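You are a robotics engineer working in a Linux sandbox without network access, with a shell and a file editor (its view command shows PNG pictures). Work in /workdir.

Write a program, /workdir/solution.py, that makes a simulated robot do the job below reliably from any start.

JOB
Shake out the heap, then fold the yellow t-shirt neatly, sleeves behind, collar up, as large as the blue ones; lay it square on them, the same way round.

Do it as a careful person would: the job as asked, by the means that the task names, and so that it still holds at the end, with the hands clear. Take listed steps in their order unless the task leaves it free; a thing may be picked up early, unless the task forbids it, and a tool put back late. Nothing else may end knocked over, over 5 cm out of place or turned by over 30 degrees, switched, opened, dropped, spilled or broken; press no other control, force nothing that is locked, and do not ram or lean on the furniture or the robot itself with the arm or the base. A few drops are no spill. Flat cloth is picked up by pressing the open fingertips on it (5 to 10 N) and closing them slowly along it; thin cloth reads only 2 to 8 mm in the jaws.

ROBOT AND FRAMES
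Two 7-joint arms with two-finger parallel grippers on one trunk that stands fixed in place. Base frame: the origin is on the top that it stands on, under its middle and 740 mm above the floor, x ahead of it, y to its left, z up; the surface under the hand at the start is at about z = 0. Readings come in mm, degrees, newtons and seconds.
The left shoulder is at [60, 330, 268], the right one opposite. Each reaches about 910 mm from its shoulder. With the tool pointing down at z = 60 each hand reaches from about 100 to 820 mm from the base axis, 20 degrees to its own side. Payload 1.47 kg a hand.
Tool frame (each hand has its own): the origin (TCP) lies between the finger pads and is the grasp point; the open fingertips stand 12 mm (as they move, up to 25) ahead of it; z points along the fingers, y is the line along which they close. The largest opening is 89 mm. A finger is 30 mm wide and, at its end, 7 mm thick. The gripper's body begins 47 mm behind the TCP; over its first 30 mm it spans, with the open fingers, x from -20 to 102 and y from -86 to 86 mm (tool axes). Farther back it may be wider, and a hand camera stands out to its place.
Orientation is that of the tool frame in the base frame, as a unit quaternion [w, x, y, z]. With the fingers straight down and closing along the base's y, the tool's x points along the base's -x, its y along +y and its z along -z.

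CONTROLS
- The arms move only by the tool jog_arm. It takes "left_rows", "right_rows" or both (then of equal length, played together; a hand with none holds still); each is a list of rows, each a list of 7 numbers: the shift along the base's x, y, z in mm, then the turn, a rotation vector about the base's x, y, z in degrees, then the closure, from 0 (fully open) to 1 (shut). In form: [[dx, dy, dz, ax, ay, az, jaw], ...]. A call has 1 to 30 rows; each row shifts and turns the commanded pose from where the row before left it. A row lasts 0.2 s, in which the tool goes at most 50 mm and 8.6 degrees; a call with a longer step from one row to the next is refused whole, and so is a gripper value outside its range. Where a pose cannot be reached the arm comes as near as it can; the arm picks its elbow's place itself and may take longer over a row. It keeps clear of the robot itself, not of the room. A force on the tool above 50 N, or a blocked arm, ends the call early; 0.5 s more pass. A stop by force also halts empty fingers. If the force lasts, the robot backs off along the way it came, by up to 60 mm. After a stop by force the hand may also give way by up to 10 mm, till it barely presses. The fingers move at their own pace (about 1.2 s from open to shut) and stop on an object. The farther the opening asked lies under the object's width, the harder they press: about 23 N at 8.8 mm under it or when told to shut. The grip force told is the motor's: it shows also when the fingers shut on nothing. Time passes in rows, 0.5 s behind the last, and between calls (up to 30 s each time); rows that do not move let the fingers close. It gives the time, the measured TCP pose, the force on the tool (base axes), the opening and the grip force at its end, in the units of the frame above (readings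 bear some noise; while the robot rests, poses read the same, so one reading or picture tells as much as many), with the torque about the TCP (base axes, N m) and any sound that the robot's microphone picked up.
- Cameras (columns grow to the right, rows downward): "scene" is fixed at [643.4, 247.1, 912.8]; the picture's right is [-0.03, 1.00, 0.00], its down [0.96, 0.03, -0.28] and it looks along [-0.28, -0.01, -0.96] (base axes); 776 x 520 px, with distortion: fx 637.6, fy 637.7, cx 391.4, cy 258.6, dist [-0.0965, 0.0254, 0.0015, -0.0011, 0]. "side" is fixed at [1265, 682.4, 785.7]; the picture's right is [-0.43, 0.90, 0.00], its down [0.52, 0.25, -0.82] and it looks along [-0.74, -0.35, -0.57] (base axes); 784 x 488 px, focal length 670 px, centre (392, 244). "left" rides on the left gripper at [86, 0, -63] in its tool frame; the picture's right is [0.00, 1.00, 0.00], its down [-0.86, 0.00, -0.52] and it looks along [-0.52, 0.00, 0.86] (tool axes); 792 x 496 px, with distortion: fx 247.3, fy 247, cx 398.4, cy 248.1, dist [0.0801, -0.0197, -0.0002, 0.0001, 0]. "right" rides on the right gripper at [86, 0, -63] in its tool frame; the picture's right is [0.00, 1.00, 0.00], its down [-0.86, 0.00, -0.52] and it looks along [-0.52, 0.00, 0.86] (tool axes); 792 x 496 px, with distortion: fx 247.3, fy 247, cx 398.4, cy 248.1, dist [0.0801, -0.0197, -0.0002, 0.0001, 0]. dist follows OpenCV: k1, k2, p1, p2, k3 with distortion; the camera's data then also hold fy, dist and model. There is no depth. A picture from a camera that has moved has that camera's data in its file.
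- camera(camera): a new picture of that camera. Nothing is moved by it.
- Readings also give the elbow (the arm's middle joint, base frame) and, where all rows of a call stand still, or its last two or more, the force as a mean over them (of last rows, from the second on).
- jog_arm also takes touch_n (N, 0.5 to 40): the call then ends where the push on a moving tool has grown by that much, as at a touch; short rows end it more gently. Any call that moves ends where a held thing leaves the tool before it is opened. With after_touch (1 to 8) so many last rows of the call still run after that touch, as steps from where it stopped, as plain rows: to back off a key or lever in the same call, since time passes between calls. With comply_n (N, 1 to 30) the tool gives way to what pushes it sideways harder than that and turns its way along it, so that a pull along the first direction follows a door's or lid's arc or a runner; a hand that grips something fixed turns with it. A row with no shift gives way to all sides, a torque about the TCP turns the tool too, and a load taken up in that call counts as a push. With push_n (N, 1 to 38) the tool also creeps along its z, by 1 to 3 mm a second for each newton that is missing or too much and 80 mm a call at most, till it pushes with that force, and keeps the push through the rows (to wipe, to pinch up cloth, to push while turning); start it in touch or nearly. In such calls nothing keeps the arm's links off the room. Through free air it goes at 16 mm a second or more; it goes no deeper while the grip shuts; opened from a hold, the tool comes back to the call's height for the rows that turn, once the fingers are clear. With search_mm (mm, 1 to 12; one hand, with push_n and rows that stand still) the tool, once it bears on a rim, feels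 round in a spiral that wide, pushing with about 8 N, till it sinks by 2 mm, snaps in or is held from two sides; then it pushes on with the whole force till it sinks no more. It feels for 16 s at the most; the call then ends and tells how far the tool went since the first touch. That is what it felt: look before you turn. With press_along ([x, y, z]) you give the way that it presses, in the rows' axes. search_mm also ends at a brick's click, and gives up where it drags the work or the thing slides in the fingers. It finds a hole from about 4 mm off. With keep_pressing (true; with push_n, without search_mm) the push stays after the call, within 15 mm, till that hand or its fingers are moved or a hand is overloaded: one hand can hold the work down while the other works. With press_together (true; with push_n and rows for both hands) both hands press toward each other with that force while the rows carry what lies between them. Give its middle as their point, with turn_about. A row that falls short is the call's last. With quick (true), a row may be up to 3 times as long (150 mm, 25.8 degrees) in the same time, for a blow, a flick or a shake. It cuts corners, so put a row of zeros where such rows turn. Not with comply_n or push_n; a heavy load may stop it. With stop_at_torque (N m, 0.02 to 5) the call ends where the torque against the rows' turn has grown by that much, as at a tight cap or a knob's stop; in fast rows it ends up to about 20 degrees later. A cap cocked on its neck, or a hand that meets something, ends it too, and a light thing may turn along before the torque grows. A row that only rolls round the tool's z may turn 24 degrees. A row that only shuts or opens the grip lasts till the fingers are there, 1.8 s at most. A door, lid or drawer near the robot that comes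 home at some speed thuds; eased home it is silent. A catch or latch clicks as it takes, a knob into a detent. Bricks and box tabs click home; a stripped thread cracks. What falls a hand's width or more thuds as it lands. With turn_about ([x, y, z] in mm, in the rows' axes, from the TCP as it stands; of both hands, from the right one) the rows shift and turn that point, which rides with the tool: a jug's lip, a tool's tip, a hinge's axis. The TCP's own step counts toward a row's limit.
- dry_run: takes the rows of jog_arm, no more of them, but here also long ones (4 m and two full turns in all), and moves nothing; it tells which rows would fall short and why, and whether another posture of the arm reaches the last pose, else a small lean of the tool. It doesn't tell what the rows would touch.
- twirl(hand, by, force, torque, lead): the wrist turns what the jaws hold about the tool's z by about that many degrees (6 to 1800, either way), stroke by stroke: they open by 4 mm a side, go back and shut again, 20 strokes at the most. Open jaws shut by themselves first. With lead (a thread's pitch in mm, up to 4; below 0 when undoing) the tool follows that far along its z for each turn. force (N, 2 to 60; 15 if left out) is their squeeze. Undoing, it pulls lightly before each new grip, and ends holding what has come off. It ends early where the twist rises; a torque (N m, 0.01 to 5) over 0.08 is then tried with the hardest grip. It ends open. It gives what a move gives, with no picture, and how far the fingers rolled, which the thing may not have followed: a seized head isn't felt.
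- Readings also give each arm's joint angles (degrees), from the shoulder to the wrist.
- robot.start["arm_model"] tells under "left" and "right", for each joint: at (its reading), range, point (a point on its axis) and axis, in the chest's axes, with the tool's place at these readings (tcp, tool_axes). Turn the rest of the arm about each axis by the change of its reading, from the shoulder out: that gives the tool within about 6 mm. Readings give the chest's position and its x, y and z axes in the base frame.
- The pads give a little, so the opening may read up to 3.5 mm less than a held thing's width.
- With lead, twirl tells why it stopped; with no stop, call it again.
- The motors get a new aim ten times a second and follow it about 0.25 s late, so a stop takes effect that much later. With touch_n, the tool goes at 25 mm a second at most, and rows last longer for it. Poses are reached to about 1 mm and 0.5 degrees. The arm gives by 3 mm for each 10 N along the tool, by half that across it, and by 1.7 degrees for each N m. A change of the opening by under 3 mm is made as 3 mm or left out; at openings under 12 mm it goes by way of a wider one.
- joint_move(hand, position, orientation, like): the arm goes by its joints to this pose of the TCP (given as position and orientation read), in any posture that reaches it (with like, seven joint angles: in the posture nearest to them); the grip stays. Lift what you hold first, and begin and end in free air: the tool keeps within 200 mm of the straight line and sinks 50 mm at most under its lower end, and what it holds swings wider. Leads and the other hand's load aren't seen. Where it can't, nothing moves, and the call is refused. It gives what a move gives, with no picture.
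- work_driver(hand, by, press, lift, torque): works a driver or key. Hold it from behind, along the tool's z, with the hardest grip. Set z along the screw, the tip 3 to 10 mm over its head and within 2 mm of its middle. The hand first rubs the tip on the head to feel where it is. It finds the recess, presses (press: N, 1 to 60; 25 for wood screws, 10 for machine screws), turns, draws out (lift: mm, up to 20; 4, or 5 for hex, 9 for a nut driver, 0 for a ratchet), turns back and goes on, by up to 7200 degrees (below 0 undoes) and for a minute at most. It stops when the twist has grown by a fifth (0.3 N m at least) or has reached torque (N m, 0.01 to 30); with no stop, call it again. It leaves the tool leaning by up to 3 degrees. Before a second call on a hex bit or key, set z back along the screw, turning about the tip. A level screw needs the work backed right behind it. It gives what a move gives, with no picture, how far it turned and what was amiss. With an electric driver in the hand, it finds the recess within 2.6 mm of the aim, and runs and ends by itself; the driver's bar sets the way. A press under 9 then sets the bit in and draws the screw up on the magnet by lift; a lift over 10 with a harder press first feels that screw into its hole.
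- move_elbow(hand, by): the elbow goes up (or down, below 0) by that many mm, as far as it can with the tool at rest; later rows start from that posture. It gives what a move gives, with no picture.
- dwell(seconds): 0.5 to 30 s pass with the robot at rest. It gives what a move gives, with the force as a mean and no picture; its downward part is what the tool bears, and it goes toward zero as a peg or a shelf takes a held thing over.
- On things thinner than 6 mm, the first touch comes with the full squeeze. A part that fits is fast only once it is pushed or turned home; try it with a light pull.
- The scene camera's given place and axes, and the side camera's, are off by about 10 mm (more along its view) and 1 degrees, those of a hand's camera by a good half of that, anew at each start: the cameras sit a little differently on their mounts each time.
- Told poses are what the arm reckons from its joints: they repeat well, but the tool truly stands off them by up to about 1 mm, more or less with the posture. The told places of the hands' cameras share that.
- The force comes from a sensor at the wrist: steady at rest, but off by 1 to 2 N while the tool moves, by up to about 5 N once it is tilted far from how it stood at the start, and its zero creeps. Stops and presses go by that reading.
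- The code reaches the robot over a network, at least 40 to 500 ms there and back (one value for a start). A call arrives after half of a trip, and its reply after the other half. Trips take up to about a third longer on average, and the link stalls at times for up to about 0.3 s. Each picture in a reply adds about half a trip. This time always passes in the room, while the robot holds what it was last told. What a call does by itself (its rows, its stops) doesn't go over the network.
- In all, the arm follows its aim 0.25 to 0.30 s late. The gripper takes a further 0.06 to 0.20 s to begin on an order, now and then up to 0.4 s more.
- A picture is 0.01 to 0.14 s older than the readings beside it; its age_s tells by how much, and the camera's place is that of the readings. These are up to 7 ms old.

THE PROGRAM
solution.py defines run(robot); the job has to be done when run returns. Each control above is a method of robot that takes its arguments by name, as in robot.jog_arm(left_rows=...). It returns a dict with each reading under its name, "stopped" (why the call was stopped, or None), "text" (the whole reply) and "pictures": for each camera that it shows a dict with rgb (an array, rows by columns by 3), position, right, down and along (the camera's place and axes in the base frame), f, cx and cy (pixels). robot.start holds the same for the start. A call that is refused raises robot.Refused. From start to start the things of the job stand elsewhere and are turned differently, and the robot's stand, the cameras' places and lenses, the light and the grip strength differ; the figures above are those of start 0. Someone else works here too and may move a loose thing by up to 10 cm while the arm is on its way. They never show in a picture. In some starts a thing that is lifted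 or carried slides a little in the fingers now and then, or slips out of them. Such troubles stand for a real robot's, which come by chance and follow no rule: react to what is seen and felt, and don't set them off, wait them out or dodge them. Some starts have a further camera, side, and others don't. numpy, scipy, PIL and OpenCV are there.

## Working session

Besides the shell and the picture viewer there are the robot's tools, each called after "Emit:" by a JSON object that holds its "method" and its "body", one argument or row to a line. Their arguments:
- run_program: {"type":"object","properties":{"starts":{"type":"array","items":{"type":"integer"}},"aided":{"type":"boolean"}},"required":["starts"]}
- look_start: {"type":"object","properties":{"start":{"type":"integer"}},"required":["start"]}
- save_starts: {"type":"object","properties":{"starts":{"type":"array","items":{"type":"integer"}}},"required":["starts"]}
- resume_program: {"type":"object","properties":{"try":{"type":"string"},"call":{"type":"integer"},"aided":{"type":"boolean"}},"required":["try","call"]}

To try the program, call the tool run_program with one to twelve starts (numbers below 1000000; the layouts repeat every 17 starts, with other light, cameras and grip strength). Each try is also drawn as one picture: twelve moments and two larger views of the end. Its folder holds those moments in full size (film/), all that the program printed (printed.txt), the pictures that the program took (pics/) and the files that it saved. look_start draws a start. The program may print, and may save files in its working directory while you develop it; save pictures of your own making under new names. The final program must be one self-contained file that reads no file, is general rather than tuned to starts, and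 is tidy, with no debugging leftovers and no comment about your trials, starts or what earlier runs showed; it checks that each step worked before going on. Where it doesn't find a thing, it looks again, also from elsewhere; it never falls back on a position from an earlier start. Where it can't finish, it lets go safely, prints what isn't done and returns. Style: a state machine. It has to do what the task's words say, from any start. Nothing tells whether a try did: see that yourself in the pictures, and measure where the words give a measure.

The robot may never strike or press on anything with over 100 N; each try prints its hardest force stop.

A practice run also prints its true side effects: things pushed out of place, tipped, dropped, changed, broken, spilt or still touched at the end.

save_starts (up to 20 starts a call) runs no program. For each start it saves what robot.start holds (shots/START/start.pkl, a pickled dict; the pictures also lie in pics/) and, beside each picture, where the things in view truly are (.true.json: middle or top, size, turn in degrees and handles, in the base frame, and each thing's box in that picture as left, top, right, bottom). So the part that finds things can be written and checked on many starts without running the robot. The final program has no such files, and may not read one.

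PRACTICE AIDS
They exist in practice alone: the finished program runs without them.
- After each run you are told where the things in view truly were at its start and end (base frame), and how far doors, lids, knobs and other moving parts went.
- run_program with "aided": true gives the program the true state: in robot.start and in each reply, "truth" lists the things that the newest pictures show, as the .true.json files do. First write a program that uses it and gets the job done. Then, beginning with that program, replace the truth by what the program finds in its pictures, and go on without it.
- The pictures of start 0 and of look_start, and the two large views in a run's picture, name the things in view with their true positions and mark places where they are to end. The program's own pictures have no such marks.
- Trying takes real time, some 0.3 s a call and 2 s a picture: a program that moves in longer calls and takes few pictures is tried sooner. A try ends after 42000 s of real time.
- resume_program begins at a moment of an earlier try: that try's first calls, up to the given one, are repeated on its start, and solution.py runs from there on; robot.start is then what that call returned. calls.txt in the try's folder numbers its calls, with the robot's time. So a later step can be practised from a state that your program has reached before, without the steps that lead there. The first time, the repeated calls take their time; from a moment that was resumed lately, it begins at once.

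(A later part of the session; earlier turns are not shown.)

```bash
cd /workdir && cat src/e_moves.py
```

```text
# ---------------------------------------------------------------- moving the hands

PINCH_FORCE, TAUT = 5.0, 3.5
DEPTH = 11.0                # how far inside an edge the middle of the jaws is set
HOVER = 105.0
STEEPEST = 54.0             # the most that the tool may lean in a pinch


class Reach:
    """A coarse table of how hard it is for a hand to be at a place, with its best lean."""
    LEVELS = np.array([5, 140, 280, 420, 560, 700])
    LINE = np.arange(-960, 961, 40.0)

    def __init__(self, planner, hand):
        arm = planner.arms[hand]
        self.base = arm.base
        cells = np.stack(np.meshgrid(self.LINE, self.LINE, self.LEVELS, indexing="ij"), -1)
        near = (norm(cells[..., :2]) < 960) & (planner.room.on_table(cells + arm.base) > -330)
        away = cells[near]
        costs = np.full(len(away), 40.0)
        for extra, swivel in ((0, 0), (25, 0), (-25, 0), (0, 0.6), (0, -0.6), (0, 1.1), (0, -1.1)):
            hard = (costs > 2) & (norm(away) < (850 if swivel else 1200))
            low, around = away[hard, 2] < 100, bearing(away[hard])
            lean = np.minimum(easy_lean(away[hard]) + extra, np.where(low, STEEPEST, 90))
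            q, miss = arm.postures(away[hard] + arm.base, tool_down(around, lean, around), swivel)
            strain = planner.strain(hand, q, miss, planner.columns[other(hand)])
            costs[hard] = np.minimum(costs[hard], strain + (lean / np.where(low, 25, 70)) ** 2 + 2 * swivel ** 2)
        self.costs = np.full(near.shape, 40.0)
        self.costs[near] = np.minimum(costs + (np.maximum(240 - norm(away[:, :2]), 0) / 55) ** 2, 40)

    def cost(self, points):
        x, y, z = np.moveaxis(points - self.base, -1, 0)
        index = [(x - self.LINE[0]) / 40, (y - self.LINE[0]) / 40, np.interp(z, self.LEVELS, range(len(self.LEVELS)))]
        return ndi.map_coordinates(self.costs, np.reshape(index, (3, -1)), order=1, mode="nearest").reshape(x.shape)

    def path_cost(self, paths):
        """The worst cost along paths (..., stages, 3); the arm cannot sweep through the pole."""
        away = paths - self.base
        beside, beyond = away @ np.cross(UP, -self.base) > 0, away @ unit(-self.base) > norm(self.base) - 40
        swept = (beside[..., 1:] != beside[..., :-1]) & (beyond[..., 1:] | beyond[..., :-1])
        return self.cost(paths).max(-1) + 40 * swept.any(-1)

    def bones(self, points):
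        """Roughly where the arm is, from the upper arm to the gripper, with its hand at these points."""
        away, shoulder = points - self.base, self.base + 268 * UP
        lean = np.radians(easy_lean(away))[..., None]
        back = np.cos(lean) * UP - np.sin(lean) * unit(away * [1, 1, 0])
        wrist = points + 272 * back
        span = wrist - shoulder
        rise = np.sqrt(np.maximum(345 ** 2 - norm(span) ** 2 / 4, 0))[..., None]
        elbow = shoulder + 0.46 * span + rise * unit(UP - unit(span) * unit(span)[..., 2:])
        return np.stack([(shoulder + elbow) / 2, elbow, (2 * elbow + wrist) / 3, (elbow + 2 * wrist) / 3, wrist,
                         points + 170 * back, points + 70 * back], -2)


class Grip:
    """A grasp of an edge with all its layers: one finger stands on the cloth and stays there,
    the other is set down beside the cloth and sweeps the edge against the first."""

    def __init__(self, edge, outward, depth=DEPTH, play=15.0):
        self.outward, self.opening, self.play = unit(at_height(outward, 0)), 2 * depth + 12, play
        self.middle = edge - depth * self.outward
        self.held = self.middle - 0.4 * self.opening * self.outward

    def yaws(self, base):
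        """The tool's yaws that close the jaws across the edge, the easier first. A tool that has to lean
        far must close across its lean instead, so that both fingers touch."""
        radial = bearing(self.held - base)
        turn = wrap(2 * (bearing(self.outward) + 90 - radial)) / 2
        allowed = np.interp(easy_lean(self.middle - base), [3, 15, 35], [90, 45, 12])
        if allowed < 90:
            return [radial + np.clip(turn, -allowed, allowed)]
        return [radial + turn, radial + turn - np.copysign(180, turn)]

    def keys(self, yaw, base):
        pitch = min(22 + easy_lean(self.middle - base), STEEPEST)
        lean = -6 * (self.outward @ heading(yaw + 90)) * heading(yaw + 90)
        return [Key(self.middle + UP * HOVER, yaw, 12, pitch + 10, self.play + 10, lean),
                Key(self.middle, yaw, 0, pitch, self.play, lean)]


def lean_apart(keys):
    """Where two hands come close, point their fingers toward each other so that the wrists have room."""
    for pair in zip(*keys.values()) if len(keys) == 2 else ():
        for key, partner in (pair, pair[::-1]):
            toward = (partner.position - key.position) * [1, 1, 0]
            lean = np.clip((230 - norm(toward)) / 5, 0, 18) * unit(toward)
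            key.lean = key.lean + (lean if key.roll else (lean @ heading(key.yaw)) * heading(key.yaw))


class Handler:
    """Moves the hands about, looks with them, pinches cloth and lets it go."""

    def __init__(self, body, room):
        self.body, self.room = body, room
        self.planner = Planner(body.arms, room)
        self.rng = self.planner.rng
        self.reach = {hand: Reach(self.planner, hand) for hand in HANDS}
        self.bases = {hand: arm.base for hand, arm in body.arms.items()}
        self.posts = [(np.zeros(3), 46.0)] + [(base, 52.0) for base in self.bases.values()]
        self.stance = None      # the postures of the last look

    def free(self, points, overlap=0.0):
        """How far the points lie from the walls and the robot's feet, and from the table's edges and the pile,
        which they may overlap by so much."""
        gaps = [norm((points - post)[..., :2]) - radius - 12 for post, radius in self.posts]
        return np.minimum.reduce(gaps + [self.room.from_walls(points), self.room.on_table(points) + 0.7 * overlap,
                                         self.room.pile.outside(points) + overlap])

    def pair_cost(self, left, right):
        """How hard it is for the two hands to go along these paths (..., stages, 3) without the arms meeting."""
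        cost = np.array(self.reach["left"].path_cost(left) + self.reach["right"].path_cost(right))
        near = cost < 40
        left, right = self.reach["left"].bones(left[near]), self.reach["right"].bones(right[near])
        cost[near] += (np.maximum(175 - sphere_gaps(left, 0, right, 0).min((1, 2)), 0) / 20) ** 2
        return cost

    # ---- going about with empty hands

    def steps(self, goals):
        """Joint moves that bring the hands to these postures in turn; where they block each other, one steps aside."""
        body, planner = self.body, self.planner

        def orders():
            yield list(goals.items())
            yield list(goals.items())[::-1]
            for hand in HANDS * 3:
                busy = np.linspace(body.posture(other(hand)), goals[other(hand)], 5)
                refuge = self.aside(hand, busy, False)
                if refuge is not None:
                    yield [(hand, refuge), (other(hand), goals[other(hand)]), (hand, goals[hand])]
            for hand, last in zip(HANDS * 4, np.repeat(HANDS * 2, 2)):
                yield [*((arm, planner.tucked(arm)) for arm in (hand, other(hand))),
                       *((arm, goals[arm]) for arm in (other(last), last))]

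        for order in orders():
            stands = {hand: body.posture(hand) for hand in HANDS}
            steps = []
            for hand, goal in order:
                if np.abs(goal - stands[hand]).max() < 0.02:
                    continue
                others = body.arms[other(hand)].spheres(stands[other(hand)][None])[0]
                clear = planner.clearance(hand, goal[None], others)[0] > 4
                route = planner.route(hand, stands[hand], goal, others, HOVER) if clear else None
                if route is None:
                    break
                steps += [(hand, posture) for posture in route]
                stands[hand] = goal
            else:
                return steps
        raise Trouble("there is no free way for the arms")

    def travel(self, goals):
        """Bring empty hands to these postures, planning anew where an arm comes out otherwise than asked."""
        goals = {**{hand: self.body.posture(hand) for hand in HANDS}, **goals}
        for _ in range(4):
            for hand, posture in self.steps(goals):
                self.body.swing(hand, posture)
                arrived = posture is goals[hand] or np.array_equal(posture, goals[hand])
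                if arrived:
                    goals[hand] = self.body.posture(hand)
                if np.abs(self.body.posture(hand) - posture).max() > 0.2:
                    break
            else:
                return
        raise Trouble("the arms do not take the postures asked")

    def resting(self, hand, count):
        """Postures in which an empty hand may wait, its present one first, and their misses."""
        arm, rng = self.body.arms[hand], self.rng
        around = rng.uniform(-150, 150, count)
        places = arm.base + heading(around) * rng.uniform(220, 500, (count, 1)) + UP * rng.uniform(180, 310, (count, 1))
        q, miss = arm.postures(places, tool_down(around + rng.uniform(-60, 60, count)), rng.normal(0, 0.3, count))
        miss += 99 * ~arm.plain(q)
        q[0], miss[0] = self.body.posture(hand), 0
        return q, miss

    def aside(self, hand, postures, carrying=True):
        """A posture for an idle hand, clear of the other arm in these postures and of what hangs from it; or None."""
        arm, now = self.body.arms[hand], self.body.posture(hand)
        q, miss = self.resting(hand, 250)
        busy = self.body.arms[other(hand)].spheres(np.r_[postures, (postures[1:] + postures[:-1]) / 2])[:, 4:]
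        cloth = np.array([at_height(p, z) for p in busy[:, -1] for z in np.arange(0, p[2], 130)])
        centres = arm.spheres(q)[:, 4:]
        gap = sphere_gaps(centres, RADII[4:], busy.reshape(-1, 3), np.tile(RADII[4:], len(busy))).min(1)
        brush = sphere_gaps(centres, RADII[4:], cloth, 0).min(1) if carrying else np.inf
        strain = self.planner.strain(hand, q, miss)
        cost = strain + (np.maximum(70 - gap, 0) / 20) ** 2 + (np.maximum(150 - brush, 0) / 50) ** 2 + self.effort(now, q)
        cost[0] -= 1
        best = cost.argmin()
        return q[best] if gap[best] > 20 and strain[best] < 10 else None

    @staticmethod
    def effort(start, goals):
        """How far the postures are from the start; swinging the whole arm round counts most, above all past the pole."""
        past_pole = (goals[..., 0] + 0.7 * goals[..., 2] > 1.85) != (start[0] + 0.7 * start[2] > 1.85)
        return 0.5 * np.abs(goals - start).max(-1) + 0.8 * (goals[..., 0] - start[0]) ** 2 + 4 * past_pole

    def lookout(self, hand, points, weights, others, watcher=None):
        """A posture in which the hand's camera sees the most of the points, from as steeply above as can be."""
        arm, count = self.body.arms[hand], 260
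        middle = np.average(points, 0, weights + 1e-6)
        size = np.clip(norm(points - middle).max(), 170, 330)
        eyes = middle + self.rng.normal(size=(count, 3)) * [130, 130, 0]
        eyes += (arm.base - middle) * self.rng.uniform(0, 0.7, (count, 1)) ** 2
        eyes[:, 2] = size * self.rng.uniform(1.15, 1.9, count).clip(260 / size, 600 / size)
        level = tool_down(bearing(eyes - arm.base) + self.rng.uniform(-130, 130, count))
        aim = unit(middle + self.rng.normal(size=(count, 3)) * [40, 40, 0] - eyes)
        pivot = np.cross(level @ unit([-0.33, 0, 0.94]), aim)
        frames = spin(unit(pivot) * np.arcsin(norm(pivot))[:, None]) @ level
        places = eyes - frames @ CAMERA_PLACE
        q, miss = arm.postures(places, frames, self.rng.normal(0, 0.3, count))
        miss += 99 * ~arm.plain(q)
        if watcher is not None:
            # The second arm may as well stay where it is, or step aside, if it cannot see more.
            q[:40], miss[:40] = self.resting(hand, 40)
            places[:40], frames[:40] = arm.pose(q[:40])
            eyes = places + frames @ CAMERA_PLACE
        centres = arm.spheres(q)
        local = (points - eyes[:, None]) @ frames @ CAMERA_AXES.T
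        seen = (np.abs(local[..., 0]) < 1.35 * local[..., 2]) & (np.abs(local[..., 1]) < 0.9 * local[..., 2])
        seen &= unhidden(eyes, points, own_blinds(centres, places, frames))
        seen &= unhidden(eyes, points, np.r_[POLE_SPHERES, with_radii(others, RADII + 12)])
        steep = np.abs(unit(eyes[:, None] - points)[..., 2])
        strain = self.planner.strain(hand, q, miss, others)
        cost = (strain + 100 * (strain > 5) + 0.5 * self.effort(self.body.posture(hand), q)
                + 12 * np.average(1 - seen * steep ** 1.5, 1, weights + 1e-6) + 30 * (places[:, 2] < 175))
        if watcher is not None:
            eye, watched = watcher
            cost += 25 * (~unhidden(np.tile(eye, (count, 1)), watched, with_radii(centres, RADII + 20))).mean(1)
        best = cost.argmin()
        return cost[best], q[best], eyes[best], seen[best]

    def view(self, camera):
        """A new picture, with the spheres that may hide things in it."""
        view = self.body.look(camera)
        view.blinds = np.concatenate([POLE_SPHERES] + [
            own_blinds(self.body.spheres(hand), *self.body.pose(hand)) if hand == camera
            else with_radii(self.body.spheres(hand), RADII + 14) for hand in HANDS])
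        return view

    def survey(self, points):
        """Views of the points from both hands and from the scene camera, the best first."""
        points = points[self.rng.permutation(len(points))[:90]]
        ones = np.ones(len(points))
        for _ in range(5):
            found = {hand: self.lookout(hand, points, ones, self.planner.columns[other(hand)]) for hand in HANDS}
            first = min(HANDS, key=lambda hand: found[hand][0])
            _, posture, eye, seen = found[first]
            others = self.body.arms[first].spheres(posture[None])[0]
            cost, second = self.lookout(other(first), points, ones + 5 * ~seen, others, (eye, points))[:2]
            if cost < 100:
                return self.views_from({other(first): second, first: posture})
        raise Trouble("the hands find no place to look from")

    def views_from(self, stance):
        """The views with the arms in these postures; that of the arm named last comes first."""
        self.travel(stance)
        self.stance = stance
        return [self.view(camera) for camera in (*reversed(stance), "scene")]

    # ---- pinching and carrying

    def plan(self, keys):
        """Courses along the keys of one hand or both, or None."""
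        lean_apart(keys)
        for order in [list(keys), list(keys)[::-1]][:len(keys)]:
            courses, others = {}, self.planner.columns[other(order[0])]
            if len(keys) == 2:
                others = np.array([np.r_[others[:GRIPPER], key.position + TOOL_SPHERES[:, 2:3] * key.frame()[:, 2]]
                                   for key in keys[order[1]]])
            for hand in order:
                course = courses[hand] = self.planner.shape(hand, keys[hand], others)
                if hand != order[-1] and course.strain < 30:
                    # The other hand's path is only a guess so far; it will give way.
                    course.strain = self.planner.roll(hand, course.postures[:1], course.positions[None], course.frames[None])[0][0]
                if course.strain > 10:
                    break
                others = self.body.arms[hand].spheres(courses[hand].postures)
            else:
                return courses
            if len(courses) == 1:
                return None
        return None

    def plan_any(self, options, keys_for):
        """The best grips and courses among options, which hold a grip and its aim for each hand; or None."""
        found = []
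        for option in options:
            grips = {hand: grip for hand, (grip, _) in option.items()}
            for yaws in itertools.product(*(grip.yaws(self.bases[hand]) for hand, grip in grips.items())):
                courses = self.plan({hand: keys_for(*option[hand], yaw, self.bases[hand]) for hand, yaw in zip(option, yaws)})
                if courses:
                    found.append((sum(course.cost for course in courses.values()), grips, courses))
            if found:
                return min(found, key=lambda plan: plan[0])[1:]
        return None

    def hands_for(self, jobs):
        """Ways to give one or two jobs, each a grip and its aim, to the hands: the easier first, with its cost."""
        places = np.array([[grip.middle] for grip, _ in jobs])
        if len(jobs) == 1:
            ways = [(self.reach[hand].path_cost(places[0]), {hand: jobs[0]}) for hand in HANDS]
        else:
            ways = zip(self.pair_cost(places, places[::-1]), (dict(zip(HANDS, jobs)), dict(zip(HANDS, jobs[::-1]))))
        return sorted((way for way in ways if way[0] < 38), key=lambda way: way[0])

    def approach(self, courses):
        """Bring the hands to the courses' first key, and an idle one out of the way."""
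        goals = {hand: course.postures[0] for hand, course in courses.items()}
        if len(courses) == 1:
            (hand, course), = courses.items()
            goals = {other(hand): self.aside(other(hand), course.postures), **goals}
            if goals[other(hand)] is None:
                raise Trouble("there is no place for the idle arm")
        self.travel(goals)
        if not self.can_follow(courses, 0):
            raise Trouble("the arms cannot do the move from the postures they took")

    def can_follow(self, courses, first):
        """Whether the arms can go on from where they are through the courses' keys from this one on."""
        others = None
        for hand, course in courses.items():
            positions, frames = (np.r_[[now], keys[first:]] for now, keys in zip(self.body.pose(hand), (course.positions, course.frames)))
            strain, postures = self.planner.roll(hand, self.body.posture(hand)[None], positions[None], frames[None], others)
            if strain[0] > 14:
                return False
            others = self.body.arms[hand].spheres(postures[0])
        return True

    def pinch(self, grips, courses):
        """Come down to the courses' second key, press lightly and shut the jaws."""
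        down, openings = poses(courses, 1), {hand: grip.opening for hand, grip in grips.items()}
        near = {hand: (place + (sag(frame, openings[hand]) - sag(frame, 8.0)) * UP, frame)
                for hand, (place, frame) in down.items()}
        above = {hand: (place + 25 * UP, frame) for hand, (place, frame) in near.items()}
        Rows(self.body, courses).to(above, 150, openings, 3).to(near, 125).play()
        inward = {hand: frame[:, 1] * (frame[:, 1] @ (grips[hand].held - grips[hand].middle)) * [1, 1, 0]
                  for hand, (_, frame) in down.items()}
        Rows(self.body, courses).rest(3).by(inward, opening=0.0).play(push_n=PINCH_FORCE, press_along=[0, 0, -1])
        self.check_hold(courses)

    def stretch(self, courses, key):
        """Move the hands apart toward a key till the cloth is taut, and narrow the courses to that span.
        If the arms cannot go on so close together, one of them lets go."""
        rows = Rows(self.body, courses)
        rows.by({hand: course.positions[key] - course.positions[key - 1] for hand, course in courses.items()}, 50)
        rows.play(touch_n=TAUT)
        span = norm(self.body.pose("left")[0] - self.body.pose("right")[0]) - 8 * bool(self.body.now["stopped"])
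        planned = {hand: course.positions for hand, course in courses.items()}
        middle = sum(planned.values()) / 2
        for hand, course in courses.items():
            course.positions = middle + unit(planned[hand] - middle) * span / 2
        if not self.can_follow(courses, key):
            Rows(self.body, [min(HANDS, key=self.body.width)]).by(0 * UP, opening=40.0).play()
            for hand, course in courses.items():
                course.positions = planned[hand]

    def check_hold(self, hands):
        for hand in hands:
            if self.body.width(hand) < 1.0:
                raise Trouble(f"the {hand} hand holds no cloth")

    def let_go(self, courses):
        """Open a little, stroke the pinched cloth flat on the way to the last key but one, and leave by the last."""
        gap = max(self.body.width(hand) for hand in courses) + 24
        (Rows(self.body, courses).by(0.6 * UP, opening=gap, least=2).by(0.4 * UP)
         .to(poses(courses, -2), 120).to(poses(courses, -1), 250).by(10 * UP, opening=WIDEST).play())

    def let_go_anywhere(self):
        """After a trouble: lower what hangs from the hands, open them and rise clear of the table."""
        body = self.body
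        busy = [hand for hand in HANDS if body.opening[hand] < WIDEST - 5 or body.pose(hand)[0][2] < HOVER - 15]
        if not busy:
            return
        for lowering in (True, False):
            places = {hand: body.pose(hand)[0] for hand in busy}
            shifts = {hand: self.vertical(hand, HOVER + 25 - z if (z > HOVER + 25) == lowering else 0.0)
                      for hand, (_, _, z) in places.items()}
            if lowering:
                Rows(body, busy).by(shifts).by(3 * UP, opening=60.0, least=4).play()
            else:
                Rows(body, busy).by(shifts, 150).by(3 * UP, opening=WIDEST, least=2).play()

    def vertical(self, hand, wanted):
        """As much of a shift straight up or down as the arm has room for."""
        place, frame = self.body.pose(hand)
        posture, others = self.body.posture(hand)[None], self.body.spheres(other(hand))
        allowed = max(self.planner.strain(hand, posture, 0, others)[0] + 2, 12)
        shares = np.linspace(0, 1, 6)
        positions = place + shares[:, None, None] * np.array([0 * UP, wanted * UP])
        worst = self.planner.roll(hand, np.repeat(posture, 6, 0), positions, np.tile(frame, (6, 2, 1, 1)), others)[0]
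        return np.max(shares[worst < allowed], initial=0) * wanted * UP
```

```bash
cd /workdir && cat src/f_plans.py
```

```text
# ---------------------------------------------------------------- planning the folds

FOLD_OPENING, FOLD_MARGIN = 32.0, 6.0   # the jaws' opening at an edge, and how far inside it the outer finger is set
INSET = FOLD_OPENING + FOLD_MARGIN
FLAP_ROLL = 4.0       # a fold comes out this much short of the line that the cloth is mirrored about
STROKE = 24.0         # how far the fingers stroke on after letting go
HEM_GRIP, SLEEVE_GRIP = 32.0, 333.0     # how far up from the hem a side is taken
SHOULDER_GRIP = 76.0  # how far from the middle the shoulders are taken for the last fold
FOLD_LEANS = (0, 0, 6, 14, 22, 26, 26, 10)


def fold_keys(grip, target, yaw, base):
    """Pinch, carry over to the target with the fingers leaning back toward the fold, stroke on and leave.
    The arc is as low as lets the cloth peel off the table without dragging."""
    way = target - grip.held
    ahead, radius = unit(way * [1, 1, 0]), max(norm(way[:2]) / 2, 28)
    arc = [grip.held + share * way + height * radius * UP
           for share, height in ((0.12, 0.35), (0.3, 0.68), (0.5, 0.8), (0.7, 0.68), (0.88, 0.35), (1, 0))]
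    beyond = target + STROKE * ahead
    keys = grip.keys(yaw, base)
    for place, lean in zip(arc + [beyond + 3 * UP, beyond + HOVER * UP], FOLD_LEANS):
        forced = easy_lean(place - base)
        keys.append(Key(place, yaw, 6 + lean + forced + 0.15 * place[2], 28 + forced, 15, -lean * max(1 - forced / 25, 0) * ahead))
    return keys


def side_fold(frame, side, line, edges=((HEM[0], HEM_GRIP), (SLEEVE_TIP[0] - 14, SLEEVE_GRIP))):
    """Held points and targets for folding a side in along a line, taking it at these points of its edge."""
    held = np.array(edges, float)
    held[:, 0] -= np.clip(held[:, 0] - line - 2, 24, INSET)
    targets = np.c_[np.minimum(2 * (line + FLAP_ROLL) - held[:, 0], line - 22), held[:, 1]]
    return frame.at(held * [side, 1]) + 7 * UP, frame.at(targets * [side, 1]) + 17 * UP


def half_fold(frame, length, shoulders=(462, 462)):
    """Held points and targets for bringing the shoulders over onto the hem, or beyond it to get this length."""
    held = np.c_[[SHOULDER_GRIP, -SHOULDER_GRIP], np.subtract(shoulders, INSET)]
    top = np.mean(shoulders) + 11
    targets = np.c_[held[:, 0], top - held[:, 1] - max(2 * length - top, 0)]
    return frame.at(held) + 11 * UP, frame.at(targets) + 27 * UP


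def fold_cost(handler, held, targets):
    """How hard a two-handed move is: with the left hand at the first point, and with it at the second."""
    a, b = (np.stack([held[..., k, :], (held + targets)[..., k, :] / 2, targets[..., k, :]], -2) for k in (0, 1))
    return np.array([handler.pair_cost(a, b), handler.pair_cost(b, a)])


# ---------------------------------------------------------------- planning the way of the folded shirt to the pile

DRAW_OPENING = 42.0
DRAW_INSET, CORNER_INSET = DRAW_OPENING + 7, DRAW_OPENING + 25
PACKET_HEIGHT = 16.0
TRAIL = 185.0         # a folded shirt drawn by a corner follows like a trailer of this length
STAGE_COST = 8.0


def draw_keys(room, grip, track, yaw, base):
    """Pinch, draw the cloth along a track of places and headings, low but clear of the pile, and set it down."""
    places, angles = track
    turned = yaw + angles - angles[0]
    ahead = np.minimum(room.pile.outside(places), room.pile.outside(places + 50 * heading(angles)))
    heights = np.interp(ahead, [25, 110], [room.pile.height, 0]) + PACKET_HEIGHT + 14
    end = at_height(places[-1], room.ground(places[-1]) + PACKET_HEIGHT + 5)
    beyond = end + 0.6 * STROKE * heading(angles[-1])
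    path = [*np.c_[places[:, :2], heights], end, beyond + 12 * UP, beyond + HOVER * UP]
    return grip.keys(yaw, base) + [Key(place, turn, 18 + easy_lean(place - base), 30 + easy_lean(place - base), 18)
                                   for place, turn in zip(path, np.r_[turned, [turned[-1]] * 3])]


class Carrier:
    """Two hands on one edge drag the folded shirt exactly. Where they cannot, one hand tows it by a corner first."""

    def __init__(self, handler, size):
        self.handler, self.room, self.size = handler, handler.room, size
        pile = self.room.pile
        line = np.arange(-260, 261, 20.0)
        side, up, turn = (part.ravel() for part in np.meshgrid(line, line, np.arange(-56, 57, 8.0)))
        near = Box(pile.at(np.c_[side, up]), pile.angle + turn, size)
        costs = np.minimum(self.drag_costs(near, pile, 30).min(0) + self.hardship(near), 18 + (self.misfit(near) / 4) ** 2)
        self.tows = [Tow(self, hand, corner, near[costs < 25], costs[costs < 25]) for hand in HANDS for corner in CORNERS]

    def hardship(self, shirts):
        """Corners may brush the robot's feet, but the shirt must stay on the table."""
        brush = sum((np.maximum(radius + 10 - shirts.outside(post), 0) / 48) ** 4 for post, radius in self.handler.posts)
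        return brush + (np.maximum(-self.room.on_table(shirts.corners()), 0).max(-1) / 30) ** 2

    @staticmethod
    def edge_grips(size, edge):
        """The two held points on an edge, which lies so many degrees round from the collar."""
        out, along = heading(edge + 90)[:2], heading(edge)[:2]
        return out * (np.abs(out) @ size / 2 - DRAW_INSET) + np.outer([1, -1], along) * (np.abs(along) @ size / 2 - 28)

    def drag_costs(self, shirts, goals, doubt=0.0):
        """How hard it is to drag shirts to goals by each edge. Cloth can only be pulled: both hands must go ahead,
        even if the shirt lies off by the doubt."""
        turn, chord = wrap(goals.angle - shirts.angle), goals.origin - shirts.origin
        stages = [shirts.toward(goals, share) for share in (0, 0.33, 0.67, 1)]
        costs = np.full((4, len(turn)), 60.0)
        for cost, edge in zip(costs, (0, 90, 180, 270)):
            held = self.edge_grips(shirts.size, edge)
            aside, ahead = Frame(0 * UP, shirts.angle + turn / 2 + edge).local(chord).T
            pushed = (np.maximum(np.abs(aside) + 0.6 * doubt - 0.75 * ahead, 0)
                      + np.maximum(np.radians(np.abs(turn)) * norm(held[0] - held[1]) / 2 + doubt - ahead, 0))
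            rough = (pushed / 6) ** 2 + 4 * (aside / np.maximum(ahead, 30)) ** 2 + (turn / 45) ** 2 + norm(chord) / 200
            near = rough < 40
            places = np.stack([stage[near].at(held) for stage in stages], 1)
            step = self.room.pile.outside(places[:, 0] + DRAW_OPENING / 2 * heading(stages[0].angle[near] + edge)[:, None])
            uneven = (np.maximum(np.minimum(step + 24 + doubt / 3, 48 + doubt / 3 - step), 0) / 9) ** 2
            a, b = np.moveaxis(places + (self.room.ground(places)[..., None] + PACKET_HEIGHT) * UP, 2, 0)
            reach = np.minimum(self.handler.pair_cost(a, b), self.handler.pair_cost(b, a))
            cost[near] = (rough[near] + np.minimum(uneven, 14).max(1) + reach + 1.5 * (edge != 180)
                          + sum(self.hardship(stage[near]) for stage in stages[1:]))
        return costs

    def cost(self, shirts):
        """How hard it is to bring shirts that lie about so onto the pile."""
        tows = np.min([tow.cost(shirts) for tow in self.tows], 0)
        return np.minimum(self.drag_costs(shirts, self.room.pile, 20).min(0), tows + STAGE_COST)

    def misfit(self, shirts):
        """How far the worst edge of each shirt lies from the pile's."""
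        corners = self.room.pile.local(shirts.corners())
        return np.maximum(np.abs(corners.max(-2) - self.size / 2), np.abs(corners.min(-2) + self.size / 2)).max(-1)

    def moves(self, shirt):
        """Moves toward the pile, the best first: the cost of all that remains, where the shirt ends, the hands' jobs."""
        rng, pile, count = self.handler.rng, self.room.pile, 3000
        spread = rng.uniform(0, 1, (count, 1)) ** 2 * rng.normal(size=(count, 3))
        goals = Box(np.r_[pile.origin + 16 * spread, shirt.origin + rng.normal(size=(count, 3)) * 130],
                    np.r_[pile.angle + 4 * spread[:, 2], shirt.angle + rng.normal(size=count) * 35], shirt.size)
        later = np.minimum((self.misfit(goals) / 4) ** 2, STAGE_COST + self.cost(goals) + self.hardship(goals))
        moves = []
        for edge, costs in zip((0, 90, 180, 270), self.drag_costs(shirt, goals) + later):
            for index in np.argsort(costs)[[0, 6]]:
                stages = shirt.toward(goals[index], np.linspace(0, 1, 3 + int(norm(goals.origin[index] - shirt.origin) / 90)))
                tracks = np.moveaxis(stages.at(self.edge_grips(shirt.size, edge)), 1, 0)
                jobs = [self.job(places, stages.angle + edge) for places in tracks]
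                moves.append((costs[index], goals[index], [option for _, option in self.handler.hands_for(jobs)]))
        for tow in self.tows:
            cost, goal, places, angles = tow.way(shirt)
            if len(places) > 1:
                moves.append((cost + STAGE_COST, goal, [{tow.hand: self.job(places, angles)}]))
        return sorted(moves, key=lambda move: move[0])

    def job(self, places, angles):
        held = at_height(places[0], self.room.ground(places[0]) + PACKET_HEIGHT)
        return Grip(held, heading(angles[0]), DRAW_OPENING), (places, angles)


class Tow:
    """The ways in which one hand can draw the folded shirt by one corner, grown backward from where it may end."""
    STEP, CELL, SECTOR = 35.0, 28.0, 8.0
    BENDS = np.array([0, 1 / 600, -1 / 600, 1 / 300, -1 / 300, 1 / 190, -1 / 190])

    def __init__(self, carrier, hand, corner, ends, end_costs):
        self.hand, self.corner, self.size = hand, corner, carrier.size
        self.behind = TRAIL + CORNER_INSET - norm(self.size / 2)   # from the shirt's middle back to the trailer's tail
        self.skew = bearing(corner * self.size) - 90
        self.costs = np.full((80, 80, int(360 / self.SECTOR)), 50.0)
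        reach = carrier.handler.reach[hand]
        (tail, angle), cost, parent = self.tail(ends), end_costs + 3.0 * (corner[1] > 0), np.full(len(end_costs), -1)
        layers, first = [], 0
        while True:
            cost = cost + (reach.cost(tail + TRAIL * heading(angle) + 50 * UP) / 9) ** 2
            cells = np.ravel_multi_index(self.cells(tail, angle), self.costs.shape)
            order = np.argsort(cost)
            keep = order[np.unique(cells[order], return_index=True)[1]]
            keep = keep[cost[keep] < self.costs.flat[cells[keep]] - 0.3]
            self.costs.flat[cells[keep]] = cost[keep]
            layers.append((tail[keep], angle[keep], cost[keep], parent[keep]))
            if not len(keep):
                break
            bend, grown = np.tile(self.BENDS, len(keep)), np.repeat(keep, len(self.BENDS))
            turn = np.degrees(bend * self.STEP)
            tail, angle = tail[grown] - self.STEP * heading(angle[grown] - turn / 2), angle[grown] - turn
            cost = cost[grown] + 0.08 + 0.6 * (200 * bend) ** 2 + carrier.hardship(self.shirt(tail, angle))
            parent, first = first + np.repeat(np.arange(len(keep)), len(self.BENDS)), first + len(keep)
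        self.tails, self.angles, self.totals, self.parents = (np.concatenate(part) for part in zip(*layers))
        self.costs = ndi.minimum_filter(self.costs, 2, mode="wrap")

    def cells(self, tails, angles):
        x, y = np.clip(tails[:, :2] / self.CELL + 40, 0, 79).astype(int).T
        return x, y, (angles // self.SECTOR).astype(int) % self.costs.shape[2]

    def tail(self, shirts):
        angle = shirts.angle + self.skew
        return shirts.origin - self.behind * heading(angle), angle

    def shirt(self, tails, angles):
        return Box(tails + self.behind * heading(angles), angles - self.skew, self.size)

    def cost(self, shirts):
        return self.costs[self.cells(*self.tail(shirts))]

    def way(self, shirt):
        """The best way from where the shirt lies: its cost, where the shirt ends, the hand's places and headings."""
        if not len(self.totals):
            return np.inf, shirt, [], []
        tail, angle = self.tail(shirt)
        misses = norm(self.tails - tail) ** 2 + norm(self.tails - tail + TRAIL * (heading(self.angles) - heading(angle))) ** 2
        totals = self.totals + misses / 400
        chain = [totals.argmin()]
        while self.parents[chain[-1]] >= 0:
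            chain.append(self.parents[chain[-1]])
        angles = np.degrees(np.unwrap(np.radians(np.r_[angle, self.angles[chain[1:]]])))
        places = self.tails[chain] + TRAIL * heading(angles)
        places[0] = shirt.at(self.corner * shirt.size / 2) - CORNER_INSET * heading(angle)
        for _ in range(2):
            places[1:-1] = (places[:-2] + 2 * places[1:-1] + places[2:]) / 4
        chosen = np.unique(np.r_[0, np.arange(len(chain) - 1, 0, -2)])
        return totals.min(), self.shirt(self.tails[chain[-1]], angles[-1]), places[chosen], angles[chosen]


# ---------------------------------------------------------------- planning where and how the shirt is laid out

class Hold:
    """A way to hold the shirt up: how near it brings it to lying flat, how far apart the hands get at most,
    how far and how wide the cloth hangs, and where on the laid cloth it is likely to be taken next."""

    def __init__(self, worth, span, hang, width, next_grips):
        self.worth, self.span, self.hang, self.width, self.next_grips = worth, span, hang, width, next_grips


# By the parts in the hands: hem corners (H), sleeve tips (S), shoulders (A).
HOLDS = {"HH": Hold(1.0, 322, 450, 340, [(150, 40), (-150, 40)]),
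         "AA": Hold(0.62, 320, 410, 400, [(150, 400), (-150, 400)]),
         "SS": Hold(0.55, 480, 380, 400, [(120, 370), (-120, 370)]),
         "AS": Hold(0.55, 400, 400, 400, [(140, 390), (-140, 390)]),
         "HS": Hold(0.5, 480, 380, 440, [(170, 60), (100, 340)]),
         "AH": Hold(0.42, 470, 380, 440, [(170, 60), (100, 340)])}
ONE_HAND = Hold(0.25, 0, 530, 220, [(0, 40), (0, 480)])


class Spots:
    """Places all over the table for laying the shirt out. The grips end near a spot's origin, the cloth trails up."""

    def __init__(self, handler, carrier):
        self.handler, room, size = handler, handler.room, carrier.size
        u, v, angle = np.meshgrid(np.arange(room.end - TABLE_LENGTH, room.end, 30.0),
                                  np.arange(room.wall - TABLE_DEPTH, room.wall, 30.0), np.arange(0, 360, 12.0))
        frames = Frame(u.reshape(-1, 1) * room.axes[0] + v.reshape(-1, 1) * room.axes[1], angle.ravel())
        usable = handler.free(frames.at([(0, 20), (0, 150), (0, 300)])).min(1) > 30
        self.frames = frames = frames[usable]
        outline = pattern()[::3]
        gaps = handler.free(frames.at(outline), np.maximum(np.abs(outline[:, 0]) - 135, 0))
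        cramped = (np.maximum(25 - gaps, 0) / 14) ** 2 + (np.maximum(25 - handler.free(frames.at(outline)), 0) / 50) ** 2
        roomy = cramped.max(1) < 40
        frames = frames[roomy]
        folds = [side_fold(frames, side, size[0] / 2) for side in (1, -1)] + [half_fold(frames, size[1])]
        folded = Box(frames.at([0, size[1] / 2]), frames.angle + 180, size)
        costs = np.full(u.size, 80.0)
        costs[np.flatnonzero(usable)[roomy]] = np.minimum(
            cramped.max(1)[roomy] + sum(fold_cost(handler, *fold).min(0) for fold in folds) + 0.5 * carrier.cost(folded), 80)
        nearby = ndi.uniform_filter(costs.reshape(u.shape), 3, mode=["nearest", "nearest", "wrap"])
        self.folding = (0.6 * costs + 0.4 * nearby.ravel())[usable]   # how hard the rest of the job is from each spot
        self.folding -= self.folding.min()
        self.astray = norm(self.frames.at([0, 240]) - self.frames[self.folding.argmin()].at([0, 240]))
        self.last_lay = {end: self.layings(dict.fromkeys(HANDS), HOLDS["HH"], lambda side: self.folding + 100 * (side != end))[0][0]
                         for end in (1, -1)}

    def shun(self, frame, cost):
        """Count the spots round this one as harder from now on."""
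        apart = norm(self.frames.origin - frame.origin) ** 2 + (4 * wrap(self.frames.angle - frame.angle)) ** 2
        self.folding = self.folding + cost * np.exp(-apart / 60 ** 2)

    def holding(self, points):
        """How hard it is to take two points of the laid cloth: with the left hand at the first, and at the second."""
        places = self.frames.at(points) + 8 * UP
        return np.array([self.handler.pair_cost(places[:, [k]], places[:, [1 - k]]) for k in (0, 1)])

    def layings(self, grips, hold, liking):
        """Ways to lay out the hanging cloth by drawing it along, the best first: cost, spot and the hands' paths.
        Liking gives more cost for each spot, by the side (1, -1) of it at which the left hand ends."""
        handler, frames, hands = self.handler, self.frames, list(grips)
        length = hold.hang + 55
        footprint = np.stack(np.meshgrid(np.linspace(-0.5, 0.5, 4) * hold.width, np.linspace(0, length - 35, 5)), -1)
        cramped = (np.maximum(30 - handler.free(frames.at(footprint.reshape(-1, 2)), 25), 0) ** 2).mean(1) / 60
        starts = frames.at([(-hold.span / 2, length), (hold.span / 2, length)])
        cramped += (np.maximum(60 - handler.room.from_walls(starts), 0) ** 2).sum(1) / 300
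        shares, options = np.array([1, 0.7, 0.35, 0]), []
        for side in (1, -1)[:len(hands)]:
            base = cramped + liking(side)
            near = np.argsort(base)[:2500]
            spots = frames[near]
            for lift, low in ((0.92, 0), (0.8, 3.5), (0.68, 14)):
                paths, whole = {}, {}
                for hand in hands:
                    offset = side * hold.span / 2 * (1 if hand == "left" else -1)
                    places = spots.at(np.c_[offset + 0 * shares, 25 + shares * length])
                    paths[hand] = places + np.maximum(shares * lift * length, handler.room.ground(places))[..., None] * UP + 10 * UP
                    start = grips[hand].held if grips[hand] else paths[hand][:, -1:]
                    rise = start + np.array([[0.1, 0.1, 0.3], [0.55, 0.55, 0.8]]) * (paths[hand][:, :1] - start)
                    whole[hand] = np.concatenate([rise, paths[hand]], 1)
                if len(hands) == 2:
                    cost = handler.pair_cost(whole["left"], whole["right"])
                else:
                    cost = handler.reach[hands[0]].path_cost(whole[hands[0]])
                cost = cost + base[near] + low
                options += [(cost[i], spots[i], {hand: path[i] for hand, path in paths.items()}) for i in np.argsort(cost)[:80]]
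        chosen, tried = [], []
        for option in sorted(options, key=lambda option: option[0]):
            path = np.concatenate(list(option[2].values()))
            if len(chosen) < 5 and all(norm(path - earlier).max() > 70 for earlier in tried):
                tried.append(path)
                chosen.append(option)
        return chosen

    def lay_keys(self, grips, spot, paths):
        """Pinch, rise in three keys, move apart to the top of the path, come down it, stroke on and leave."""
        middle = np.mean([grip.held for grip in grips.values()], 0)
        top = np.mean([path[0] for path in paths.values()], 0)
        pair, ahead = len(grips) == 2, -spot.up
        turn = 0.0
        if pair:
            turn = (wrap(bearing(paths["left"][0] - paths["right"][0]) - 90)
                    - wrap(bearing(grips["left"].held - grips["right"].held) - 90))
        keys = {}
        for hand, grip in grips.items():
            base, path = self.handler.bases[hand], paths[hand]
            radial = bearing(grip.held - base)
            last_radial = radial + wrap(bearing(path[-1] - base) - radial)
            yaw = grip.yaws(base)[0]
            if pair:
                # The pinched edge, which lies across the jaws, is to end pointing ahead.
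                last_yaw = yaw + turn + wrap(bearing(ahead) - bearing(grip.outward) - turn).clip(-70, 70)
            else:
                last_yaw = last_radial + wrap(2 * (bearing(ahead) + 90 - last_radial)) / 2
            twist = (yaw - radial + last_yaw - last_radial) / 2
            if abs(twist) > 95:
                yaw, last_yaw = yaw - np.copysign(180, twist), last_yaw - np.copysign(180, twist)
            swing = 35 if pair else 70
            rise = []
            for share, height in ((0.1, 0.3), (0.55, 0.8), (1, 1)):
                out = spin(np.radians(share * turn) * UP) @ (grip.held - middle)
                out = unit(out) * max(min(0.94 * norm(out), norm(path[0] - top) - 8), 0)
                rise.append(Key(at_height(middle + share * (top - middle) + out, height * top[2]),
                                yaw + share * (last_yaw - yaw), 85 * height, 40 * height + 35, swing + 15 * (share < 1)))
            forced = easy_lean(path[-1] - base)
            down = [Key(place, last_yaw, roll, pitch, swing)
                    for place, roll, pitch in zip(path, (85, 75, 55, 28), (65, 60, 55, 30 + forced))]
            beyond = path[-1] + STROKE * ahead
            keys[hand] = grip.keys(yaw, base) + rise + down + [Key(beyond + 3 * UP, last_yaw, 28, 30 + forced, swing),
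                                                               Key(beyond + HOVER * UP, last_yaw, 40, 40 + forced, swing)]
        return keys
```

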